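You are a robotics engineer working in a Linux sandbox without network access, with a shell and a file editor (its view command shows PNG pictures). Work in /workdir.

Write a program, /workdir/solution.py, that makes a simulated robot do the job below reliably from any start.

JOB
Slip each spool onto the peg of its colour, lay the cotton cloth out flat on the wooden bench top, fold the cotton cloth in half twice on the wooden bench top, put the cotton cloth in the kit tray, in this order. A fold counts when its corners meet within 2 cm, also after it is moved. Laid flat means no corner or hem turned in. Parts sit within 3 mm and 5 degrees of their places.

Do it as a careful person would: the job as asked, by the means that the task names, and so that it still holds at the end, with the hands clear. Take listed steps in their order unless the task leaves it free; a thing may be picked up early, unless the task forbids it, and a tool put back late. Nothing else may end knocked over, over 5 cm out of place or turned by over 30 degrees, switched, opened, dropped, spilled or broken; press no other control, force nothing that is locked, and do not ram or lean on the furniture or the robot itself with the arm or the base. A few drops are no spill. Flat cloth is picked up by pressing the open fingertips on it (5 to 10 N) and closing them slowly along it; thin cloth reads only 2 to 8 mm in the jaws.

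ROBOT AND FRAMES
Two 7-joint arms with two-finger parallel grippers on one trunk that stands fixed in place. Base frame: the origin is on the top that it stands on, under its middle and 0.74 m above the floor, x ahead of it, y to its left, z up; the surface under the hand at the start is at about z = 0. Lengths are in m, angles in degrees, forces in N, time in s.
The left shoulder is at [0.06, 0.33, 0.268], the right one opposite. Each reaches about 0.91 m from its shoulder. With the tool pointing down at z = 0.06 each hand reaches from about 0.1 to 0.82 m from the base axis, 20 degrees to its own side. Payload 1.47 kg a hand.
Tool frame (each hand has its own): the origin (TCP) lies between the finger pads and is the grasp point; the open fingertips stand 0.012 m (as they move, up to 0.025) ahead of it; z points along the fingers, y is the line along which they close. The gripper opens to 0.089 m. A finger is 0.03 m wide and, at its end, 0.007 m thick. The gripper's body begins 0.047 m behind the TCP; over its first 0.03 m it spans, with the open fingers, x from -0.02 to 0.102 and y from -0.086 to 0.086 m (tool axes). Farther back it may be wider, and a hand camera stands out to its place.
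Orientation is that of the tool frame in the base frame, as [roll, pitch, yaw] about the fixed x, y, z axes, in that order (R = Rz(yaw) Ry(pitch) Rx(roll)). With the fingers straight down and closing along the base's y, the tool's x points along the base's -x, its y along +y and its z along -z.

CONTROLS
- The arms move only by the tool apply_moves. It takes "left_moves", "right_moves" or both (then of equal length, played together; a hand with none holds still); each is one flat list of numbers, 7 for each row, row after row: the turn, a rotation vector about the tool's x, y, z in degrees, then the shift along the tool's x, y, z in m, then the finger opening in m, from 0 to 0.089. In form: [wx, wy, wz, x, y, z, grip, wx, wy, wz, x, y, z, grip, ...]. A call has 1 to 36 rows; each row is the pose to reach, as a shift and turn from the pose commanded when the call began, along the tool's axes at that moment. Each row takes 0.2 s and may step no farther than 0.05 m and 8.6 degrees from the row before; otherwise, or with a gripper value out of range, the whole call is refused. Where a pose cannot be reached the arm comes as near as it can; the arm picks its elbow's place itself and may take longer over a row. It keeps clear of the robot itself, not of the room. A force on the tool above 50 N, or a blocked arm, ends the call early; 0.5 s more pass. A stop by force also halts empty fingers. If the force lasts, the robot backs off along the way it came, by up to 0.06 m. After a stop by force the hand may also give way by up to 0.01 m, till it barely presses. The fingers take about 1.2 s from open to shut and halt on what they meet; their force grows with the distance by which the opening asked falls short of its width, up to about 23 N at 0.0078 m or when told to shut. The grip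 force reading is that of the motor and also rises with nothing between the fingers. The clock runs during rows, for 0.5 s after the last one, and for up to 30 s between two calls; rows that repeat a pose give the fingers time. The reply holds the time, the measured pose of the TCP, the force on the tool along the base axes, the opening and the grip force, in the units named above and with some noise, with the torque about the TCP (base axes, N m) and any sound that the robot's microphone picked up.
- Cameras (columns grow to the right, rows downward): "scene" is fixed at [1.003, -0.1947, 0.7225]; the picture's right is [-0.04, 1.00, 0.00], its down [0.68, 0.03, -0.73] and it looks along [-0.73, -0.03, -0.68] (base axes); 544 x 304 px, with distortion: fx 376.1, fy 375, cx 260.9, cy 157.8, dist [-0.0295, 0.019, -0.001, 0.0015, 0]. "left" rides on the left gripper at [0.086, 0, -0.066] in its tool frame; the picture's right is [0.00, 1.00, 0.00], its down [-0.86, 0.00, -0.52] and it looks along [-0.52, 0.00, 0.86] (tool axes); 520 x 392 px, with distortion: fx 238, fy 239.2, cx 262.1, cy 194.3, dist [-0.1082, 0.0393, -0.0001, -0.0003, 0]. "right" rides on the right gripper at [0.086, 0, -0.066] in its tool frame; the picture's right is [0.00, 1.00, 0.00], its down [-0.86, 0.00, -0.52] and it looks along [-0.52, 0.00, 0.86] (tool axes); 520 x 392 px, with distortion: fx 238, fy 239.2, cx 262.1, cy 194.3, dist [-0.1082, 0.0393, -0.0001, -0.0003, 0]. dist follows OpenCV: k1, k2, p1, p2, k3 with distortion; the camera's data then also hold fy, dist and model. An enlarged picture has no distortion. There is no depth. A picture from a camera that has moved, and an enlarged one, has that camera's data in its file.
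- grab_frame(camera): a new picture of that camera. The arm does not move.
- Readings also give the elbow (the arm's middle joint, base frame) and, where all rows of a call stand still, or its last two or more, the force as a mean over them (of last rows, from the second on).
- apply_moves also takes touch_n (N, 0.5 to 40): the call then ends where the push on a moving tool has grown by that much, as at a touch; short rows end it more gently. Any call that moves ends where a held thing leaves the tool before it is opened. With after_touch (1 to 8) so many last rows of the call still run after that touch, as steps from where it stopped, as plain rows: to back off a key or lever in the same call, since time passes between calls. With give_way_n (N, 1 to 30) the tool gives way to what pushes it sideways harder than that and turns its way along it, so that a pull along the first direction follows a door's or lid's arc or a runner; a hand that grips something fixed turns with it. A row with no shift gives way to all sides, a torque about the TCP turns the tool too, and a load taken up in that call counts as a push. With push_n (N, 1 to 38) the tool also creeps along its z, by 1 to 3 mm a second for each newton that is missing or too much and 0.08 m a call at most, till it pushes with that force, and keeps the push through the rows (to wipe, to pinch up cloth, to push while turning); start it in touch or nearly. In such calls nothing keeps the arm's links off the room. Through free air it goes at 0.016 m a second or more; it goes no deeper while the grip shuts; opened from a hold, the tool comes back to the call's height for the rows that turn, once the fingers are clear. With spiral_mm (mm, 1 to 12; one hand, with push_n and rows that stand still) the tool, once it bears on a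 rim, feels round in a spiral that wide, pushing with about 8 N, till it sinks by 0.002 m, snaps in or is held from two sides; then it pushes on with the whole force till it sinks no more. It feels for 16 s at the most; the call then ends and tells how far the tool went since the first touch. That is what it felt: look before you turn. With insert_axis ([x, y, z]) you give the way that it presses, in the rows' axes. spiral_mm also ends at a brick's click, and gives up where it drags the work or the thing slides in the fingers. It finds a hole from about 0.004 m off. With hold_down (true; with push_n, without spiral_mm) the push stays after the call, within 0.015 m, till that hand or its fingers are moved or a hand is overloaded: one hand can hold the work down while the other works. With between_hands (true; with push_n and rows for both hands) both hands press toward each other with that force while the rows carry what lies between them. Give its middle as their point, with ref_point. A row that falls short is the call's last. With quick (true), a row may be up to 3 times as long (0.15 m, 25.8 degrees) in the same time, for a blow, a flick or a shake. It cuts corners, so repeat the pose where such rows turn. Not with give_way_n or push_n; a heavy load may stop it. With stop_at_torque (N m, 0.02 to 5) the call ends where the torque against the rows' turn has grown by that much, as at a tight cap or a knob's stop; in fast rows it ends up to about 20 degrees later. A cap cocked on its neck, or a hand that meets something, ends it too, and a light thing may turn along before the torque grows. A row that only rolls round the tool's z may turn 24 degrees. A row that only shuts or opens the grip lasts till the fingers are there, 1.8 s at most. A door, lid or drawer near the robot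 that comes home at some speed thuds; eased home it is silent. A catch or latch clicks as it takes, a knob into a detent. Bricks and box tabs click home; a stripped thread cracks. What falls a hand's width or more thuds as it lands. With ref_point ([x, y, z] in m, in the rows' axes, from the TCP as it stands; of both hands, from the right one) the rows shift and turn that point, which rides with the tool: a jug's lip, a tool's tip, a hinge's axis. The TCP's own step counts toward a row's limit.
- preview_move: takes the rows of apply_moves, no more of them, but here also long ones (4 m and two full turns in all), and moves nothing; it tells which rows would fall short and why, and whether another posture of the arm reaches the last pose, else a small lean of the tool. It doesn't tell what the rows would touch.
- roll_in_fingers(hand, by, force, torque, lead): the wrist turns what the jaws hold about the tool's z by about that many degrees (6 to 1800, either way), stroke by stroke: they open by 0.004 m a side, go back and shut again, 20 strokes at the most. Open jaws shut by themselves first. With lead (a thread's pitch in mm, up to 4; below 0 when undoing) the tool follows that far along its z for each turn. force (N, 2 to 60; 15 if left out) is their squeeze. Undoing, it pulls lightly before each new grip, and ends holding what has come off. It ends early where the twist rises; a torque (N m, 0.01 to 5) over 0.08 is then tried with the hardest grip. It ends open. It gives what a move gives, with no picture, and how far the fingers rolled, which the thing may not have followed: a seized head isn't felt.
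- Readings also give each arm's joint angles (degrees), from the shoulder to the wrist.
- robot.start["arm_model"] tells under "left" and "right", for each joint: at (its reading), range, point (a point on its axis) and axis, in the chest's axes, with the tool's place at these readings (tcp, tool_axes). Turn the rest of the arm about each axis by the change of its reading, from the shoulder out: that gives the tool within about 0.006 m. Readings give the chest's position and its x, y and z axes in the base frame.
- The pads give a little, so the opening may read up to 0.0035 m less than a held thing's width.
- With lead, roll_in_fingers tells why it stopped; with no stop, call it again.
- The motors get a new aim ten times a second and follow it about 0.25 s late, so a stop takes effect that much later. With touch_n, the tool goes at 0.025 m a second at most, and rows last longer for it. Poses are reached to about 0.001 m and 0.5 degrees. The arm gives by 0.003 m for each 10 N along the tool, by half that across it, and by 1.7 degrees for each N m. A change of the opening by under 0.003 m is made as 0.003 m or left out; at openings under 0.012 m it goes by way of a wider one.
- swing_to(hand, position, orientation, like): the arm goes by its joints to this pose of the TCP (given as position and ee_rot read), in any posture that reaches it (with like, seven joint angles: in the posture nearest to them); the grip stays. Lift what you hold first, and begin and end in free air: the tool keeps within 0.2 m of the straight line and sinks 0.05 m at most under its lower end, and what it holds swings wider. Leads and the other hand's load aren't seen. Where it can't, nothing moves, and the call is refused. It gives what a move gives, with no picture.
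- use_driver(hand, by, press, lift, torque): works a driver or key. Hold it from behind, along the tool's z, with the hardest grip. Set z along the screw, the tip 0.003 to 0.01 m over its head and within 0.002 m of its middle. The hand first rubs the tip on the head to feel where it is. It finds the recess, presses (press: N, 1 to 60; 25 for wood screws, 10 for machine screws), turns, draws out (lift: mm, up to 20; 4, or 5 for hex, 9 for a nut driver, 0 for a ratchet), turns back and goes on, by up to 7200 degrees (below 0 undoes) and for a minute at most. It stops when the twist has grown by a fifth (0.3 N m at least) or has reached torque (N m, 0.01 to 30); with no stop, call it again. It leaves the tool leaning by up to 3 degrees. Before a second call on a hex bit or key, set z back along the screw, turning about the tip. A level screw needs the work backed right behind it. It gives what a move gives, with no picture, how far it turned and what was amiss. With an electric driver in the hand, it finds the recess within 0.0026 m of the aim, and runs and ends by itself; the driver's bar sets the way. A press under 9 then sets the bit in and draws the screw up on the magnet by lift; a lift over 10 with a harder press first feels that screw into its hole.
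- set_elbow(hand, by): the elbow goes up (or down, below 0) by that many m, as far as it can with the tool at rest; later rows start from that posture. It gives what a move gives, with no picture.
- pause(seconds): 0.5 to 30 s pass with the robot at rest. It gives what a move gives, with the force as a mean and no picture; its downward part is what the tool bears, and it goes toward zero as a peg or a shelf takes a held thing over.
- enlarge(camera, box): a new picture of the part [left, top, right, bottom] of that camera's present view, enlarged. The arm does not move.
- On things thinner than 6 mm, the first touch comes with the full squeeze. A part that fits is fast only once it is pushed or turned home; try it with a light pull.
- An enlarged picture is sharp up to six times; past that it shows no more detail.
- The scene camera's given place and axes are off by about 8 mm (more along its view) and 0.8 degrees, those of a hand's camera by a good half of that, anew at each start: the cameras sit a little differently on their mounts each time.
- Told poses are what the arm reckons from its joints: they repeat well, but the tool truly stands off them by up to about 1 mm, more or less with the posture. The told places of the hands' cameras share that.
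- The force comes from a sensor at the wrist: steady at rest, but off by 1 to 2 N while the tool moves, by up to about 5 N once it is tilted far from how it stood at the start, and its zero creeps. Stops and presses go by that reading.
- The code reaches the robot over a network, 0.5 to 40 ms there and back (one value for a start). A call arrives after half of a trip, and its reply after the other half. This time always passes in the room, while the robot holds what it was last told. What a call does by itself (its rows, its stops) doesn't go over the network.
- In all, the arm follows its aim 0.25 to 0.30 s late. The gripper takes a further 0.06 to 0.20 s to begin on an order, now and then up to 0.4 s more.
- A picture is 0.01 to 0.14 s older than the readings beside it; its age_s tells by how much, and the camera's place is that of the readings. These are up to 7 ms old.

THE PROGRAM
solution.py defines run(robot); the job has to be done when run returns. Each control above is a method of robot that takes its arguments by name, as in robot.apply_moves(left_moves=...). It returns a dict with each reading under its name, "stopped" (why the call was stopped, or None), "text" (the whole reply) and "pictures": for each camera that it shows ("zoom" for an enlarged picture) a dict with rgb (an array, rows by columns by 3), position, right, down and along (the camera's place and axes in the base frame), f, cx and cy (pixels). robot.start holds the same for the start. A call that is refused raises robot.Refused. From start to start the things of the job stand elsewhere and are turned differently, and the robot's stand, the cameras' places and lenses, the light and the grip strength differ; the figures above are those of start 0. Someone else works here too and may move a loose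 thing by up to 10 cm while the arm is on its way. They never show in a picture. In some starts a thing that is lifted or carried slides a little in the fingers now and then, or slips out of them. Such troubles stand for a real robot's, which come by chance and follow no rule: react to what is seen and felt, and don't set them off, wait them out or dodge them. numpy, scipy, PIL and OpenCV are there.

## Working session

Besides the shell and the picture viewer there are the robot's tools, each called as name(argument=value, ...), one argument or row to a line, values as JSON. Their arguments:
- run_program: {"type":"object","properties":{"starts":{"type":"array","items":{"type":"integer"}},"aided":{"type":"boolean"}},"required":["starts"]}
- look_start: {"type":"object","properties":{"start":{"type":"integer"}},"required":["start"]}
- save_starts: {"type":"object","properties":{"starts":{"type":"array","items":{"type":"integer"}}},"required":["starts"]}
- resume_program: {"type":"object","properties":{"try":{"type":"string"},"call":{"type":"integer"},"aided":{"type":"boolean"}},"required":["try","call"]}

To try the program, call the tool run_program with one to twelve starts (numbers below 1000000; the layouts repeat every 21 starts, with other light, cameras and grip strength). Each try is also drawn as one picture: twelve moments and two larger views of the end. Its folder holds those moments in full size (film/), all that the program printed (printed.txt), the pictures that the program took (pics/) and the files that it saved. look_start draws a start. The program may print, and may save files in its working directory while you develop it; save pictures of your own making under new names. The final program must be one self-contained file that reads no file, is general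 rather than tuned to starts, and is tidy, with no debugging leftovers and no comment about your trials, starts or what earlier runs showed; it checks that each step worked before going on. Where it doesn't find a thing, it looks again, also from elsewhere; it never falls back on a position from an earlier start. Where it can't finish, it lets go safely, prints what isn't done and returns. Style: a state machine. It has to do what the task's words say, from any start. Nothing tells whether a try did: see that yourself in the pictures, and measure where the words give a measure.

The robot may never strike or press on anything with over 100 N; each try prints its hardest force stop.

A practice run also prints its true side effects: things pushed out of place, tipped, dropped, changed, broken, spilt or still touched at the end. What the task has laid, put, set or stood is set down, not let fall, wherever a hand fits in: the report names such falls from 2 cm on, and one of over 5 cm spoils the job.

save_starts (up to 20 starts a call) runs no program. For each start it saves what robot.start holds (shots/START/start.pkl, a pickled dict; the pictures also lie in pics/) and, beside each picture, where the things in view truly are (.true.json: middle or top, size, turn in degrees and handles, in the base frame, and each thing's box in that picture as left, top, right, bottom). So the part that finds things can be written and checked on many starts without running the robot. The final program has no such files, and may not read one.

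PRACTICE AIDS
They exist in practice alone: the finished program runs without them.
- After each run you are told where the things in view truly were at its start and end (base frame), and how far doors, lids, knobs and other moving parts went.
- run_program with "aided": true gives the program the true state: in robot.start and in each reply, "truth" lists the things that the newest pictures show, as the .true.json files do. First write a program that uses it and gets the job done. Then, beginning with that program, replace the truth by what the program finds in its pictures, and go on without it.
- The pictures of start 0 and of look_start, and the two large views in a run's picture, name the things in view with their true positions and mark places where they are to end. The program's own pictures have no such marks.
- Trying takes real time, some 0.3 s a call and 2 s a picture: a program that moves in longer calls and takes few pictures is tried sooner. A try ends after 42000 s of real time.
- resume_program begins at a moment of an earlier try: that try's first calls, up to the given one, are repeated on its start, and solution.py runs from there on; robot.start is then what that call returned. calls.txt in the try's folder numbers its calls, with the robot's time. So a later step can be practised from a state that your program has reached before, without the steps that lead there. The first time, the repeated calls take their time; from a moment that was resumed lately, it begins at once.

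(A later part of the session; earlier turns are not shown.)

View /workdir/dev/v.png

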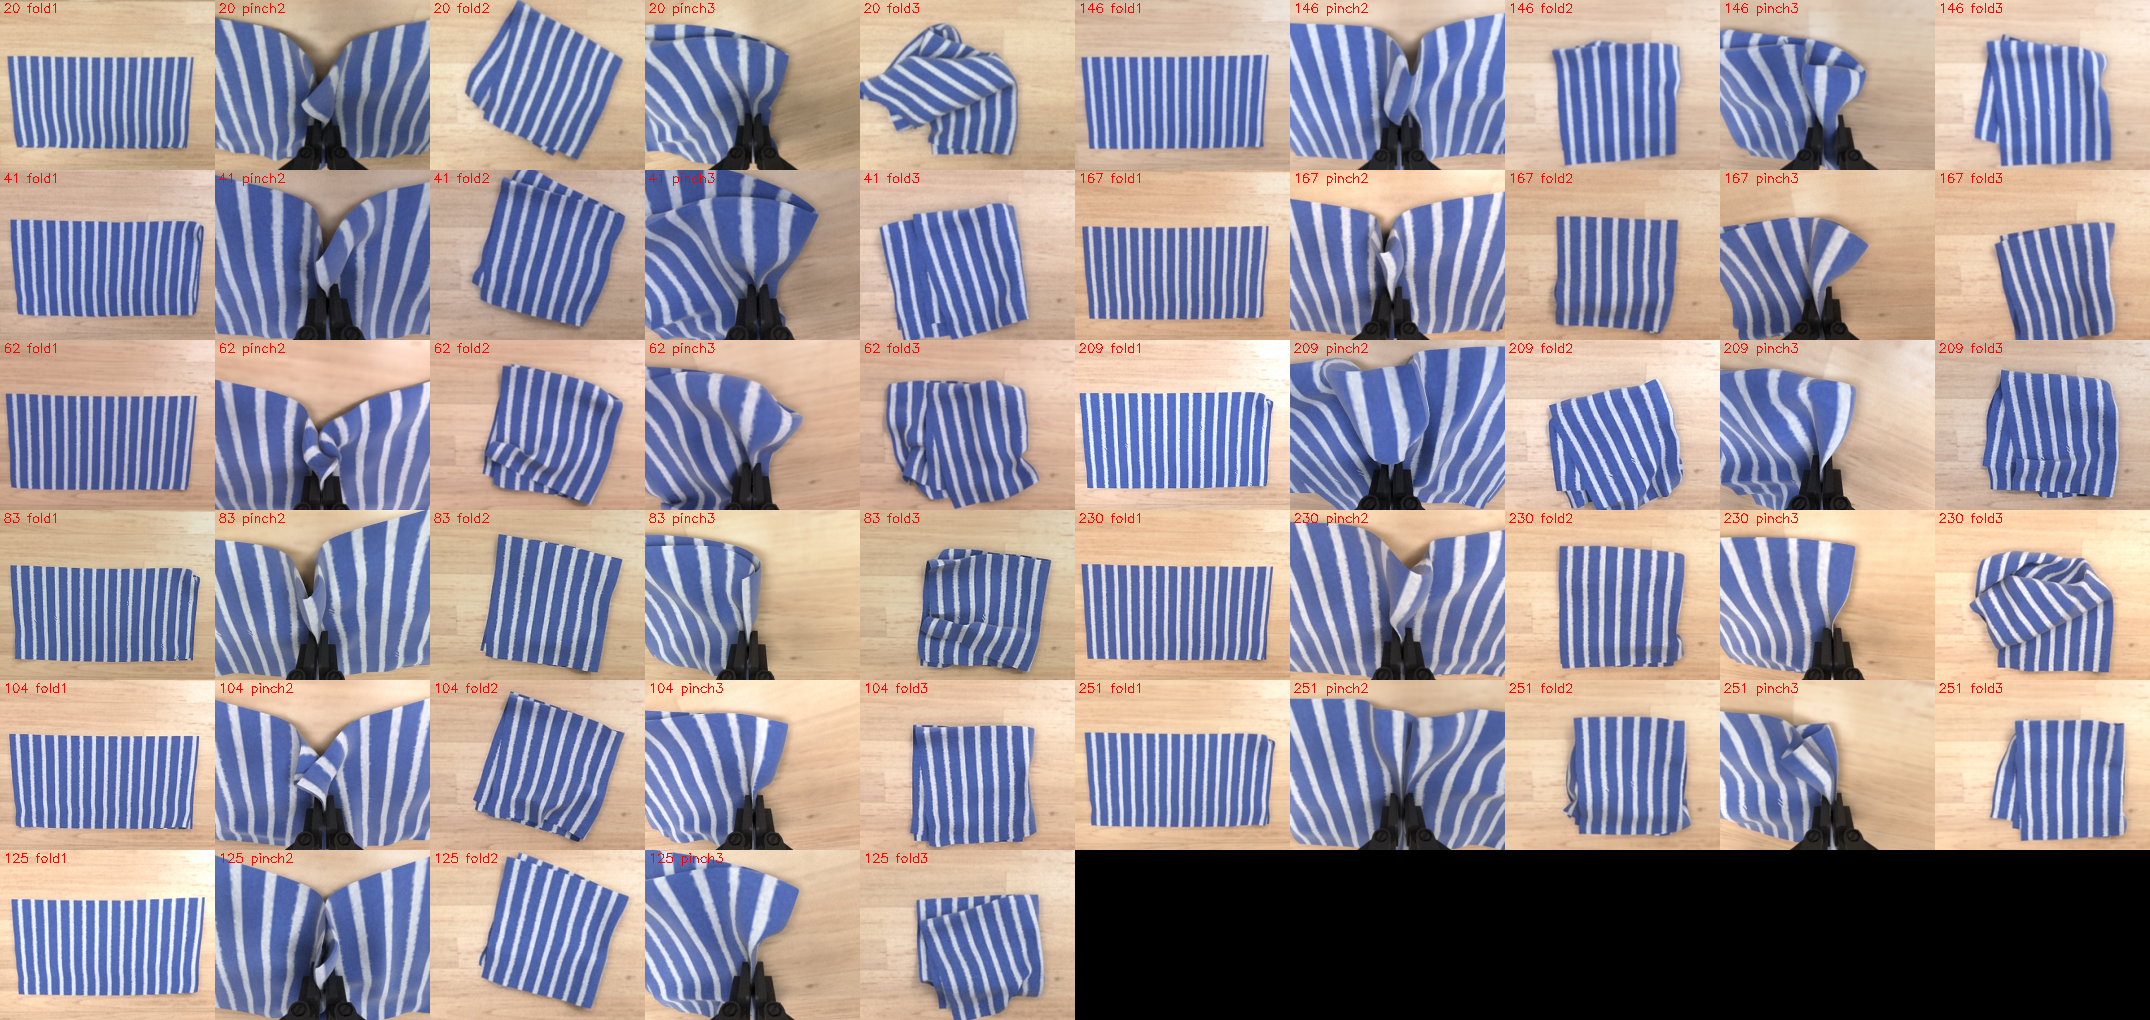

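```bash
cd /workdir; ls; ls dev src; wc -l src/* dev/*.py
```

```text
dev
pics
runs
shots
solution.py
src
start0
dev:
dry.py
e1.py
e2.py
e3.py
e4.py
e5.py
e6.py
e7.py
fake.py
geo.py
hooks.py
kin.py
lay.py
lib0.py
m1.png
m2.png
mont.py
sheet.py
tags.py
v.png
x.py

src:
a_arms.py
  321 src/a_arms.py
    3 dev/dry.py
   24 dev/e1.py
   27 dev/e2.py
   40 dev/e3.py
   25 dev/e4.py
   70 dev/e5.py
  115 dev/e6.py
  122 dev/e7.py
   36 dev/fake.py
   14 dev/geo.py
   55 dev/hooks.py
   31 dev/kin.py
   13 dev/lay.py
  105 dev/lib0.py
   17 dev/mont.py
   16 dev/sheet.py
   19 dev/tags.py
   15 dev/x.py
 1068 total
```

```bash
cd /workdir; cat src/a_arms.py
```

```text
"""Spools onto their pegs; cloth laid flat, folded twice and put in the kit tray."""
import cv2
import numpy as np
from scipy import ndimage, optimize
from scipy.spatial.transform import Rotation

HANDS = ('left', 'right')
SIDE = {'left': 1, 'right': -1}
OTHER = {'left': 'right', 'right': 'left'}
OPEN = 0.089
DOWN = np.diag([-1.0, 1.0, -1.0])


# ---------------------------------------------------------------- small geometry

def unit(v):
    v = np.asarray(v, float)
    return v / max(np.linalg.norm(v), 1e-12)


def perp(v):
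    return np.array([-v[1], v[0]])


def bearing(v):
    return float(np.degrees(np.arctan2(v[1], v[0])))


def towards(angle):
    return np.array([np.cos(np.radians(angle)), np.sin(np.radians(angle))])


def wrap(angle):
    return (angle + 180.0) % 360.0 - 180.0


def dist(a, b):
    return float(np.linalg.norm(np.asarray(a) - np.asarray(b)))


def turn_between(a, b):
    return float(np.degrees(np.arccos(np.clip((np.trace(a.T @ b) - 1) / 2, -1, 1))))


def tool_axes(yaw, lean_x=0.0, lean_y=0.0):
    """Fingers down, the hand camera looking towards `yaw`; then the fingers lean towards x and y."""
    lean, turn = Rotation.from_rotvec([[lean_y, -lean_x, 0], [0, 0, yaw]], degrees=True).as_matrix()
    return lean @ turn @ DOWN


def fingertips(pose):
    """From the TCP to the middle between the fingertips, at the height of their lowest edge."""
    rot = tool_axes(*pose[3:6])
    ahead = 0.0245 - 0.0125 * np.clip((pose[6] - 0.035) / 0.054, 0, 1) ** 1.6
    return ahead * rot[:, 2] - [0, 0, 0.012 * abs(rot[2, 0]) + (pose[6] / 2 + 0.006) * abs(rot[2, 1])]


class Trouble(Exception):
    """A step did not go as planned; the state machine looks again and decides anew."""


# ---------------------------------------------------------------- the arms

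class Arm:
    """Kinematics of one arm, and its shape as a set of balls."""
    RADII = np.array([.065, .065, .07, .055, .055, .055, .065, .06, .05, .05, .05, .055, .05,
                      .05, .05, .045, .025, .028, .018, .028, .028, .018, .018])
    HAND = slice(13, None)

    def __init__(self, hand, model, chest):
        self.hand = hand
        self.at = np.array(model['at'])
        self.low, self.high = np.array(model['range']).T
        self.axis = np.array([unit(a) for a in model['axis']])
        self.point = np.array(model['point']) + chest
        self.tcp = np.array(model['tcp']) + chest
        self.tool = Rotation.from_matrix(np.array(model['tool_axes']).T).as_matrix()
        self.base = self.point[0, :2]

    def forward(self, q):
        turns = Rotation.from_rotvec(self.axis * (q - self.at)[:, None], degrees=True).as_matrix()
        rot, shift, points, axes = np.eye(3), np.zeros(3), [], []
        for turn, axis, point in zip(turns, self.axis, self.point):
            points.append(rot @ point + shift)
            axes.append(rot @ axis)
            shift = shift + rot @ (point - turn @ point)
            rot = rot @ turn
        return np.array(points), np.array(axes), rot @ self.tcp + shift, rot @ self.tool

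    def inverse(self, q, position, rot, steps=12):
        """The joints that reach the pose with the least motion from q, or None."""
        q = np.array(q, float)
        for _ in range(steps):
            points, axes, here, now = self.forward(q)
            error = np.r_[position - here, 0.3 * Rotation.from_matrix(rot @ now.T).as_rotvec()]
            if np.linalg.norm(error) < 5e-4:
                return q if np.all((q > self.low + 1) & (q < self.high - 1)) else None
            jac = np.vstack([np.cross(axes, position - points).T, 0.3 * axes.T])
            step = np.degrees(jac.T @ np.linalg.solve(jac @ jac.T + 1e-5 * np.eye(6), error))
            q += step * min(1.0, 20 / np.abs(step).max())
        return None

    def balls(self, q, grip):
        points, axes, tcp, rot = self.forward(q)
        shoulder, upper, elbow, wrist = points[0], points[2], points[3], points[4]
        bend = wrist + axes[4] * ((elbow - wrist) @ axes[4])
        top = tcp + rot[:, 2] * ((wrist - tcp) @ rot[:, 2])
        links = [shoulder * [1, 1, 0.2], shoulder * [1, 1, 0.6], shoulder,
                 0.67 * shoulder + 0.33 * upper, 0.33 * shoulder + 0.67 * upper, upper, elbow, bend,
                 0.75 * bend + 0.25 * wrist, 0.5 * (bend + wrist), 0.25 * bend + 0.75 * wrist, wrist, top]
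        half = grip / 2
        hand = np.array([[0, 0, -.19], [0, 0, -.135], [0, 0, -.085], [-.045, 0, -.12], [.093, 0, -.073],
                         [.06, 0, -.105], [0, half + .018, -.04], [0, -half - .018, -.04],
                         [0, half, .005], [0, -half, .005]])
        return np.vstack([links, tcp + hand @ rot.T])

    def azimuth(self, position):
        return bearing(position[:2] - self.base)

    def ease(self, pose, recline):
        """Leans the tool so that the arm is not stretched out, nor its upper part reclined by more than this."""
        pose = pose.copy()
        for _ in range(30):
            along = tool_axes(*pose[3:6])[:, 2]
            top = pose[:3] - 0.247 * along - self.point[0]
            out = unit(top[:2])
            wrist = np.array([np.linalg.norm(top[:2]), top[2]]) - 0.076 * unit([-along[2], along[:2] @ out])
            span = np.linalg.norm(wrist)
            opening = np.arccos(np.clip((span ** 2 - 0.0347) / (0.5954 * span), -1, 1))
            back = np.degrees(np.arctan2(wrist[1], wrist[0]) + opening) - 79.8
            if span > 0.632:
                pose[4:6] += 2 * out
            elif back > recline or span < 0.146:
                pose[4:6] -= 2 * out
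            else:
                break
        return pose


class Rig:
    """Moves the two arms through waypoints, after playing each path through on the arm model.

    A pose is [x, y, z, yaw, lean_x, lean_y, opening]. A waypoint is a dict of what changes:
    p (place), tip (place of the fingertips), z, by (shift), yaw, lean, grip; rows and step slow it down; ease lets the tool lean.
    """
    REAR_LIMIT = -0.175
    POLE = np.array([[0.0, 0.0, z, r] for z, r in [(.04, .06), (.1, .06)] + [(z, .03) for z in np.arange(.15, .9, .04)]])

    def __init__(self, robot):
        self.robot = robot
        self.now = robot.start
        chest = np.array(self.now['chest position'])
        self.arm = {h: Arm(h, self.now['arm_model'][h], chest) for h in HANDS}
        self.grip = {h: min(self.width(h), OPEN) for h in HANDS}

    def call(self, control, **arguments):
        try:
            reply = getattr(self.robot, control)(**arguments)
        except self.robot.Refused as refusal:
            raise Trouble(f'{control} was refused: {refusal}')
        if 'left_position' in reply:
            self.now = reply
        return reply

    def position(self, hand):
        return np.array(self.now[hand + '_position'], float)

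    def axes(self, hand):
        return Rotation.from_euler('xyz', self.now[hand + '_ee_rot'], degrees=True).as_matrix()

    def joints(self, hand):
        return np.array(self.now[hand + '_joint angles'], float)

    def force(self, hand):
        return np.array(self.now[hand + '_force'], float)

    def width(self, hand):
        return self.now[hand + '_width']

    def squeeze(self, hand):
        return self.now[hand + '_gripper_force']

    def pose(self, hand):
        rot = self.axes(hand)
        lean = unit(rot[:2, 2]) * np.degrees(np.arccos(np.clip(-rot[2, 2], -1, 1)))
        upright = DOWN @ tool_axes(0, *lean).T @ rot @ DOWN
        return np.array([*self.position(hand), bearing(upright[:, 0]), *lean, self.grip[hand]])

    def state(self):
        return {h: (self.pose(h), self.joints(h)) for h in HANDS}

    def _next_pose(self, hand, pose, q, way, recline):
        arm, goal = self.arm[hand], pose.copy()
        goal[:3] = np.add(way.get('p', way.get('tip', goal[:3])), way.get('by', 0.0))
        goal[2] = way.get('z', goal[2])
        goal[4:6] = way.get('lean', goal[4:6])
        goal[6] = way.get('grip', goal[6])
        if 'yaw' in way:
            middle = pose[3] + wrap(arm.azimuth(goal) - arm.azimuth(pose)) - SIDE[hand] * q[6]
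            goal[3] = middle + wrap(way['yaw'] - middle)
        for _ in range(2 if 'tip' in way else 1):
            if 'tip' in way:
                goal[:3] = np.array(way['tip']) - fingertips(goal)
            if way.get('ease'):
                goal = arm.ease(goal, recline)
        if 'tip' in way:
            goal[:3] = np.array(way['tip']) - fingertips(goal)
        return goal

    def gap(self, balls):
        """How far the arms are from each other, from the pole and from the wall behind them."""
        radii = Arm.RADII
        gaps = [(np.linalg.norm(balls['left'][:, None] - balls['right'], axis=2) - radii[:, None] - radii).min()]
        for own in balls.values():
            gaps.append((own[:, 0] - radii).min() - self.REAR_LIMIT)
            gaps.append((np.linalg.norm(own[:, None] - self.POLE[:, :3], axis=2) - radii[:, None] - self.POLE[:, 3]).min())
            gaps.append((np.linalg.norm(own[Arm.HAND, None] - own[:3], axis=2) - radii[Arm.HAND, None] - radii[:3]).min() + 0.015)
        return min(gaps)

    def plan(self, ways, state=None):
        """Rows for the hands and the state after them, or None if the path cannot be followed safely."""
        ways = {h: [w] if isinstance(w, dict) else w for h, w in ways.items()}
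        eased = any(way.get('ease') for own in ways.values() for way in own)
        for recline in (29, 21, 12) if eased else (29,):
            planned = self._play(ways, dict(state or self.state()), recline)
            if planned:
                return planned
        return None

    def _play(self, ways, state, recline, step=0.047, turn=7.7):
        balls = {h: self.arm[h].balls(state[h][1], state[h][0][6]) for h in HANDS}
        least = min(0.0, self.gap(balls) - 0.004)
        rows = {h: [] for h in ways}
        for index in range(max(map(len, ways.values()))):
            legs, count = {}, 1
            for hand, own in ways.items():
                way = own[index] if index < len(own) else {}
                pose, q = state[hand]
                change = self._next_pose(hand, pose, q, way, recline) - pose
                swept = 10 * turn_between(*(tool_axes(*(pose + t * change)[3:6]) for t in (0.45, 0.55)))
                count = max(count, way.get('rows', 1), int(np.ceil(swept / turn)),
                            int(np.ceil(np.linalg.norm(change[:3]) / way.get('step', step))))
                legs[hand] = pose, change
            for k in range(1, count + 1):
                for hand, (pose, change) in legs.items():
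                    row = pose + change * k / count
                    rows[hand].append(row)
                    if k % 2 == 0 or k == count:
                        q = self.arm[hand].inverse(state[hand][1], row[:3], tool_axes(*row[3:6]))
                        if q is None:
                            return None
                        state[hand] = row, q
                        balls[hand] = self.arm[hand].balls(q, row[6])
                if (k % 2 == 0 or k == count) and self.gap(balls) < least:
                    return None
        return rows, state

    def can(self, *stages, state=None):
        """The state after these stages of waypoints, or None."""
        for ways in stages:
            planned = self.plan(ways, state)
            if planned is None:
                return None
            state = planned[1]
        return state

    def move(self, ways, **options):
        """Follows the waypoints. Returns why the motion was stopped, or None."""
        planned = self.plan(ways)
        if planned is None:
            raise Trouble('no safe path')
        rows = planned[0]
        for first in range(0, len(next(iter(rows.values()))), 36):
            moves = {}
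            for hand, own in rows.items():
                rot, here, flat = self.axes(hand), self.position(hand), []
                for row in own[first:first + 36]:
                    flat += [*Rotation.from_matrix(rot.T @ tool_axes(*row[3:6])).as_rotvec(degrees=True),
                             *(rot.T @ (row[:3] - here)), np.clip(row[6], 0, OPEN)]
                moves[hand + '_moves'] = [round(float(x), 5) for x in flat]
            stopped = self.call('apply_moves', **moves, **options)['stopped']
            for hand in rows:
                asked = moves[hand + '_moves'][-1]
                self.grip[hand] = min(self.width(hand), OPEN) if stopped and asked > 0.01 else asked
            if stopped:
                return stopped
            if 'push_n' not in options:
                for hand, own in rows.items():
                    if dist(self.position(hand), own[first:first + 36][-1][:3]) > 0.015:
                        return 'the arm fell short'
        return None

    def go(self, ways, **options):
        stopped = self.move(ways, **options)
        if stopped:
            raise Trouble(stopped)

    def posture(self, hand, pose, flip=0):
        """Joints for the pose with the elbow up; flip (+1 or -1) turns the wrist over, for places near the shoulder."""
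        arm = self.arm[hand]
        azimuth = arm.azimuth(pose)
        roll = SIDE[hand] * wrap(pose[3] - azimuth - 180 * (flip == 0))
        if flip:
            seed = [-SIDE[hand] * azimuth + 35 * flip, -15, -30 * flip, 140, 150 * flip, -55, wrap(roll + 45 * flip)]
        else:
            seed = [-SIDE[hand] * azimuth, -15, 0, 125, 0, 65, roll]
        return arm.inverse(seed, pose[:3], tool_axes(*pose[3:6]), steps=40)

    def swing(self, hand, pose, q):
        orientation = Rotation.from_matrix(tool_axes(*pose[3:6])).as_euler('xyz', degrees=True)
        reply = self.call('swing_to', hand=hand, position=pose[:3].tolist(), orientation=orientation.tolist(), like=q.tolist())
        if reply['stopped']:
            raise Trouble(reply['stopped'])

    def level(self, hand):
        """Brings an elbow that has drifted sideways back up; the hand has to be in free air."""
        if abs(self.joints(hand)[2]) > 25:
            pose = self.pose(hand)
            q = self.posture(hand, pose)
            if q is not None and abs(q[2]) < 15:
                self.swing(hand, pose, q)
```

```bash
cd /workdir; cat dev/hooks.py; cat dev/e7.py
```

```text
# ---- development hooks (not part of the final program)
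import os, pickle, time
START = int(os.getcwd().split('start')[-1].split('_')[0])
_LOG = open('log.txt', 'w')
def log(*a): print(*a, file=_LOG, flush=True)
print_ = print
class Dev: t = 0; texts = 0; n = 0; truth = None; t0 = time.time(); tag = ''
def tcloth():
    for t in Dev.truth or []:
        if 'cloth' in t['name']: return t
def tcorners(): return np.array(tcloth()['own_corners'])
def show(tag=''):
    c = tcloth()
    log('TRUE', tag, 'call', Dev.n, c and ' '.join(','.join(str(int(round(x*1000))) for x in p) for p in c['own_corners']), c and c['lies_open'], c and c['top_z'])
_call = Rig.call
def _logged(self, control, **kw):
    if Dev.n == 0: Dev.truth = self.robot.start.get('truth')
    r = _call(self, control, **kw)
    Dev.n += 1
    if r.get('truth'): Dev.truth = r['truth']
    if r.get('pictures'):
        for name, pic in r['pictures'].items():
            pickle.dump(dict(pic=pic, cam=kw.get('camera'), truth=Dev.truth, r={k: v for k, v in self.now.items() if k not in ('pictures', 'truth', 'text', 'arm_model')}), open(f"k{Dev.n:03d}_{Dev.tag}_{name[0]}{kw.get('camera')}.pkl", 'wb'))
    elif 'left_position' in r:
        opt = ' '.join(f'{k}={v}' for k, v in kw.items() if k not in ('left_moves', 'right_moves', 'like', 'position', 'orientation', 'hand'))
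        if control=='apply_moves' and r['time_s']-Dev.t>3+0.2*len(kw.get('left_moves') or kw.get('right_moves'))/7 and Dev.texts<0 and 'touch_n' not in kw: Dev.texts+=1; log('TEXT',r.get('text','')[:1500])
        Dev.t=r['time_s']
        for h in HANDS:
            if h + '_moves' in kw or kw.get('hand') == h:
                log(f"  [{Dev.n}] t={r['time_s']} {h[0]} p={self.position(h).round(4).tolist()} o={[round(x) for x in self.pose(h)[3:6]]} F={r[h+'_force']} w={self.width(h)} gf={self.squeeze(h)} j={[round(x) for x in self.joints(h)]} {opt} {'STOP '+r['stopped'][11:90] if r['stopped'] else ''}")
    return r
Rig.call = _logged
def expect(g, corners):
    if type(g.robot).__name__ == 'Fake':
        tcloth()['own_corners'] = tcloth()['corners'] = corners; tcloth()['lies_open'] = 0.9
def frame(g,cam,tag): Dev.tag=tag; return g.call('grab_frame',camera=cam)['pictures'][cam]
def zoom(g,cam,box,tag): Dev.tag=tag; return g.call('enlarge',camera=cam,box=box)['pictures']['zoom']
_inv, _gap, _move = Arm.inverse, Rig.gap, Rig.move
def _inv2(self, q, position, rot, steps=12):
    r = _inv(self, q, position, rot, steps)
    if r is None: Dev.why = ('IK', self.hand, np.round(position, 3).tolist(), np.round(rot[:, 2], 2).tolist(), np.round(q).tolist())
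    return r
def _gap2(self, balls):
    v = _gap(self, balls)
    if v < 0:
        R = Arm.RADII; D = np.linalg.norm(balls['left'][:, None] - balls['right'], axis=2) - R[:, None] - R
        Dev.why = ('gap', round(v, 3), 'arms', round(D.min(), 3), [int(i) for i in np.unravel_index(D.argmin(), D.shape)], 'wall', [round((b[:, 0] - R).min() - Rig.REAR_LIMIT, 3) for b in balls.values()], [b[-1].round(2).tolist() for b in balls.values()])
    return v
def _move2(self, ways, **o):
    try: return _move(self, ways, **o)
    except Trouble as e:
        if 'safe' in str(e): log('WHY', Dev.why)
        raise
Arm.inverse, Rig.gap, Rig.move = _inv2, _gap2, _move2
def pick_yaw(g,h,q,closing,q2=None,turn=0):
    def cost(y):
        a=wrap(y-g.arm[h].azimuth(q)-180)
        return abs(a) if q2 is None else max(abs(a),abs(a+turn-wrap(g.arm[h].azimuth(q2)-g.arm[h].azimuth(q))))
    return min((closing+90,closing-90),key=cost)
def pinch(g, spots, op, force=7, least=0.0014, lean=(0,0), z=0.031, lift=True):
    g.go({h:[dict(p=[*q,0.10],yaw=y,grip=op,lean=(0,0),ease=True),dict(z=z+0.014,lean=lean),dict(z=z)] for h,(q,y) in spots.items()})
    g.move({h:[dict(rows=4+int(force/6)),dict(grip=0.0)] for h in spots},push_n=force)
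    w0=[g.width(h) for h in spots]; f0=[g.squeeze(h) for h in spots]
    g.move({h:dict(by=[0,0,0.012+force*0.0003],grip=0.0,rows=2) for h in spots})
    log('PINCH',''.join(h[0] for h in spots),round(op,3),force,'w0',w0,f0,'w',[g.width(h) for h in spots],[g.squeeze(h) for h in spots])
    return [h for h in spots if g.width(h)<least]
def unpinch(g,hs,op):
    g.move({h:[dict(z=0.029)] for h in hs})
    g.move({h:[dict(rows=3),dict(grip=op+0.004,rows=3)] for h in hs},push_n=3)
    g.move({h:[dict(z=0.08,ease=True)] for h in hs})
def stretch(g):
    g.move({'left':dict(by=[0,0.09,0],ease=True)},touch_n=1.2)
    w=g.position('left')[1]-g.position('right')[1]; log('span',w); show('taut')
    return w-0.003
def lay(g, yc, x0, x1, yaws, span, mode, top=0.355):
    s=np.sign(x1-x0); xm=0.40+0.12*(s<0)
    g.go({h:[dict(z=0.10,ease=True),dict(p=[xm,yc+SIDE[h]*span/2,top+0.02],yaw=yaws[h],lean=(0,0),ease=True)] for h in HANDS})
    w=stretch(g)
    P=lambda h,x,z:[x,yc+SIDE[h]*w/2,z]
    ln=(22*s,0) if mode in (2,3) else (0,0); zf=0.028 if mode in (2,3) else 0.029; dx=-s*0.009*(mode in (2,3))
    end=lambda h:([dict(p=P(h,x1+dx+s*0.012,0.085),lean=ln,step=0.035,ease=True),dict(p=P(h,x1+dx+s*0.012,0.065),lean=ln,step=0.02,ease=True),dict(p=P(h,x1+dx-s*0.022,zf),lean=ln,step=0.016,ease=True)] if mode in (1,3) else
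                  [dict(p=P(h,x1+dx-s*0.005,0.075),lean=ln,step=0.035,ease=True),dict(p=P(h,x1+dx-s*0.005,zf),lean=ln,step=0.02,ease=True)])
    g.go({h:[dict(p=P(h,x0,top+0.01),lean=(0,0),step=0.025,ease=True),dict(rows=6),dict(p=P(h,x0+s*0.02,top-0.02),lean=(0,0),step=0.02,ease=True),dict(p=P(h,x0+s*0.07,top-0.05),lean=(0,0),step=0.025,ease=True)]+end(h) for h in HANDS})
    show('down')
    g.move({h:[dict(grip=0.02 if mode in (2,3) else 0.04,by=[s*0.008,0,0.002],rows=2),dict(by=[0,0,0.04]),dict(z=0.10,lean=(0,0),ease=True),dict(p=P(h,0.42,0.2),lean=(0,0),ease=True)] for h in HANDS})
def view(g,tag,yc):
    g.go({'left':dict(p=[0.40,yc+0.36,0.28],lean=(0,0),yaw=180,ease=True),'right':dict(p=[0.385,yc,0.40],yaw=180,lean=(16,0),ease=True,grip=0.06)})
    zoom(g,'right',[110,10,410,236],tag); show(tag)
    g.go({'right':dict(p=[0.43,yc-0.17,0.25],lean=(0,0),ease=True),'left':dict(p=[0.43,yc+0.2,0.25],ease=True)})
    for h in HANDS: g.level(h)
def ends(s):
    c=tcorners(); order=np.argsort(-s*c[:,0]); lead=order[:2][np.argsort(-c[order[:2],1])]; rest=order[2:][np.argsort(-c[order[2:],1])]
    return c[lead][:,:2],c[rest][:,:2]
def smooth(g,s,force):
    lead,rest=ends(s); e=unit(rest[0]-rest[1]); n=perp(e); n*=s*np.sign(n[0])
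    start={h:lead[i]-n*0.013-e*SIDE[h]*0.016 for i,h in enumerate(HANDS)}
    goal={h:rest[i]+n*(0.35-0.013+0.012)-e*SIDE[h]*(0.016-0.008) for i,h in enumerate(HANDS)}
    log('smooth',{h:(goal[h]-start[h]).round(3).tolist() for h in HANDS})
    lean={h:g.arm[h].ease(np.array([*goal[h],0.03,180,0,0,0]),21)[4:6] for h in HANDS}
    g.go({h:[dict(tip=[*start[h],0.05],yaw=180,grip=0.006,lean=lean[h],ease=True),dict(tip=[*start[h],0.007],lean=lean[h],step=0.03)] for h in HANDS})
    g.move({h:[dict(rows=4),dict(by=[*(goal[h]-start[h]),0],step=0.008,rows=3)] for h in HANDS},push_n=force)
    g.move({h:[dict(by=[0,0,0.02]),dict(z=0.10,ease=True),dict(p=[0.42,g.position(h)[1],0.2],lean=(0,0),ease=True)] for h in HANDS})
def spot(op,c,hem,side,extra=0):
    return c[:2]+hem*(0.014+extra)+side*(op/2+0.005+extra),bearing(side)
def run(robot):
    g = Rig(robot)
    for h in HANDS:
        P=np.array([0.40,0.3*SIDE[h],0.30,180,0,0,OPEN]); g.swing(h,P,g.posture(h,P))
    V=(START//21)%12; mode=V%4; sf=(2.5,4,6)[V//4]; op=0.045; f2=(8,15,25)[V%3]; op2=(0.05,0.065)[V//6]; log('VAR',mode,sf,f2,op2); yc=-0.07
    try:
        yaws={}
        for h,k,hem,side in (('right',2,62,148),('left',3,12,-78)):
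            if h=='left': g.go({h:dict(p=[0.35,0.0,0.22],lean=(0,0),yaw=120)})
            turn=wrap(180-side)
            for att in range(3):
                q,cl=spot(op+0.005*att,tcorners()[k],towards(hem),towards(side),0.004*att)
                y=pick_yaw(g,h,q,cl,np.array([0.4,yc+SIDE[h]*0.15]),turn)+180*(h=='right'); yaws[h]=y+turn
                if not pinch(g,{h:(q,y)},op+0.005*att): break
                unpinch(g,[h],op)
            else: raise Trouble('no grip')
            if h=='right': g.go({h:dict(by=[0.01,-0.005,0.01])})
        lay(g,yc,0.225,0.555,yaws,0.27,mode)
        expect(g,[[0.25,0.1,0],[0.25,-0.245,0],[0.58,-0.245,0],[0.58,0.1,0]])
        view(g,'laid1',yc); smooth(g,1,sf); view(g,'laid1s',yc)
        for s in (-1,1):
            for att in range(2):
                lead,rest=ends(s); e=unit(lead[0]-lead[1]); n=perp(e); n*=-s*np.sign(n[0]); spots={}; yaws={}
                for i,h in enumerate(HANDS):
                    q,cl=spot(op+0.005*att,lead[i],-e*SIDE[h],n,0.004*att); y=bearing(e); spots[h]=(q,y); yaws[h]=90
                if not pinch(g,spots,op+0.005*att): break
                unpinch(g,HANDS,op)
            else: raise Trouble('no grip')
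            if s<0: lay(g,yc,0.615,0.28,yaws,0.29,mode)
            else: lay(g,yc,0.225,0.555,yaws,0.29,mode)
            view(g,'laid%d'%(2+(s>0)),yc); smooth(g,s,sf); view(g,'laid%ds'%(2+(s>0)),yc)
            if tcloth()['lies_open']>0.94: break
        # fold 1 from the midline
        for att in range(2):
            lead,rest=ends(s); e=unit(rest[0]-rest[1]); n=perp(e); n*=s*np.sign(n[0]); spots={}; yaws={}
            for i,h in enumerate(HANDS):
                q=rest[i]+n*0.175-e*SIDE[h]*0.015; spots[h]=(q,bearing(e)); yaws[h]=90
            if not pinch(g,spots,op+0.005*att): break
            unpinch(g,HANDS,op)
        else: raise Trouble('no grip')
        w=dist(spots['left'][0],spots['right'][0])-0.003; xm=(spots['left'][0][0]+spots['right'][0][0])/2
        P=lambda h,x,z:[x,yc+SIDE[h]*w/2,z]
        g.go({h:[dict(p=P(h,xm,0.215),yaw=yaws[h],step=0.025,ease=True),dict(p=P(h,0.31,0.215),step=0.025,ease=True),dict(rows=5)] for h in HANDS}); show('hanging')
        g.go({h:[dict(p=P(h,0.325,0.18),step=0.02,lean=(0,0),ease=True),dict(p=P(h,0.375,0.15),step=0.025,lean=(0,0),ease=True),dict(p=P(h,0.51,0.045),lean=(-40,0),step=0.03),dict(p=P(h,0.53,0.028),step=0.02)] for h in HANDS})
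        g.move({h:[dict(grip=0.02),dict(by=[0.025,0,0.025],rows=2),dict(z=0.12,lean=(0,0))] for h in HANDS})
        expect(g,[[0.35,0.1,0],[0.35,-0.245,0],[0.35,-0.245,0],[0.35,0.1,0]])
        view(g,'fold1',yc)
        # fold 2 from the midline, one hand
        g.go({'left':dict(p=[0.43,0.3,0.25])}); h='right'
        for att in range(3):
            c=tcorners()[:,:2]; order=np.argsort(-c[:,1]); e=unit(c[order[:2]].mean(0)-c[order[2:]].mean(0)); n=-perp(e); q=c.mean(0)+n*0.08
            if not pinch(g,{h:(q,pick_yaw(g,h,q,bearing(e)))},op2,force=f2,least=0.0030,z=0.032): break
            if att<2: unpinch(g,[h],op2); show('undone')
        frame(g,h,'pinch2')
        g.go({h:[dict(z=0.22,yaw=180,step=0.02,ease=True),dict(p=[q[0],q[1]+0.10,0.22],step=0.025,ease=True),dict(rows=5)]}); show('hanging')
        g.go({h:[dict(by=[0,-0.015,-0.035],step=0.02),dict(by=[0,-0.05,-0.03],step=0.025),dict(by=[0,-0.135,-0.105],lean=(0,35),step=0.03),dict(by=[0,-0.02,0],z=0.031,step=0.02)]}); show('down')
        crease=g.position(h)[:2]
        g.move({h:[dict(grip=0.025),dict(by=[0,-0.025,0.025],rows=2),dict(z=0.12,lean=(0,0))]})
        expect(g,[[0.35,0.0,0],[0.35,-0.175,0],[0.52,-0.175,0],[0.52,0.0,0]])
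        view(g,'fold2',yc)
        # crease pinch and carry
        g.go({'left':dict(p=[0.43,0.3,0.25])})
        c=np.array(tcloth()['corners'])[:,:2]; c=c[np.argsort(c[:,1])[:2]]; m=c.mean(0); n=perp(unit(c[0]-c[1])); n*=np.sign(n[1]); log('crease',m,crease)
        ins,op3,tilt=[(0.032,0.05,0),(0.012,0.06,6),(0.022,0.07,4),(0.004,0.05,8)][V//3]; q=m+n*ins; log('CARRY',ins,op3,tilt)
        pinch(g,{h:(q,pick_yaw(g,h,q,bearing(n)))},op3,force=f2,z=0.036,lean=(0,tilt)); frame(g,h,'pinch3')
        g.go({h:[dict(p=[q[0],q[1]+0.06,0.16],step=0.02,lean=(0,0),yaw=180,ease=True),dict(p=[q[0],q[1]+0.2,0.22],step=0.025,ease=True),dict(rows=5)]}); show('hanging')
        g.go({h:[dict(by=[0,-0.015,-0.035],step=0.02),dict(by=[0,-0.05,-0.03],step=0.025),dict(by=[0,-0.125,-0.105],lean=(0,35),step=0.03),dict(by=[0,-0.02,0],z=0.031,step=0.02)]})
        g.move({h:[dict(grip=0.025),dict(by=[0,-0.025,0.025],rows=2),dict(z=0.12,lean=(0,0))]})
        view(g,'fold3',yc)
    except Trouble as e:
        import traceback; log('TROUBLE',e,traceback.format_exc().split('\n')[1])
    log('real',time.time()-Dev.t0)
```

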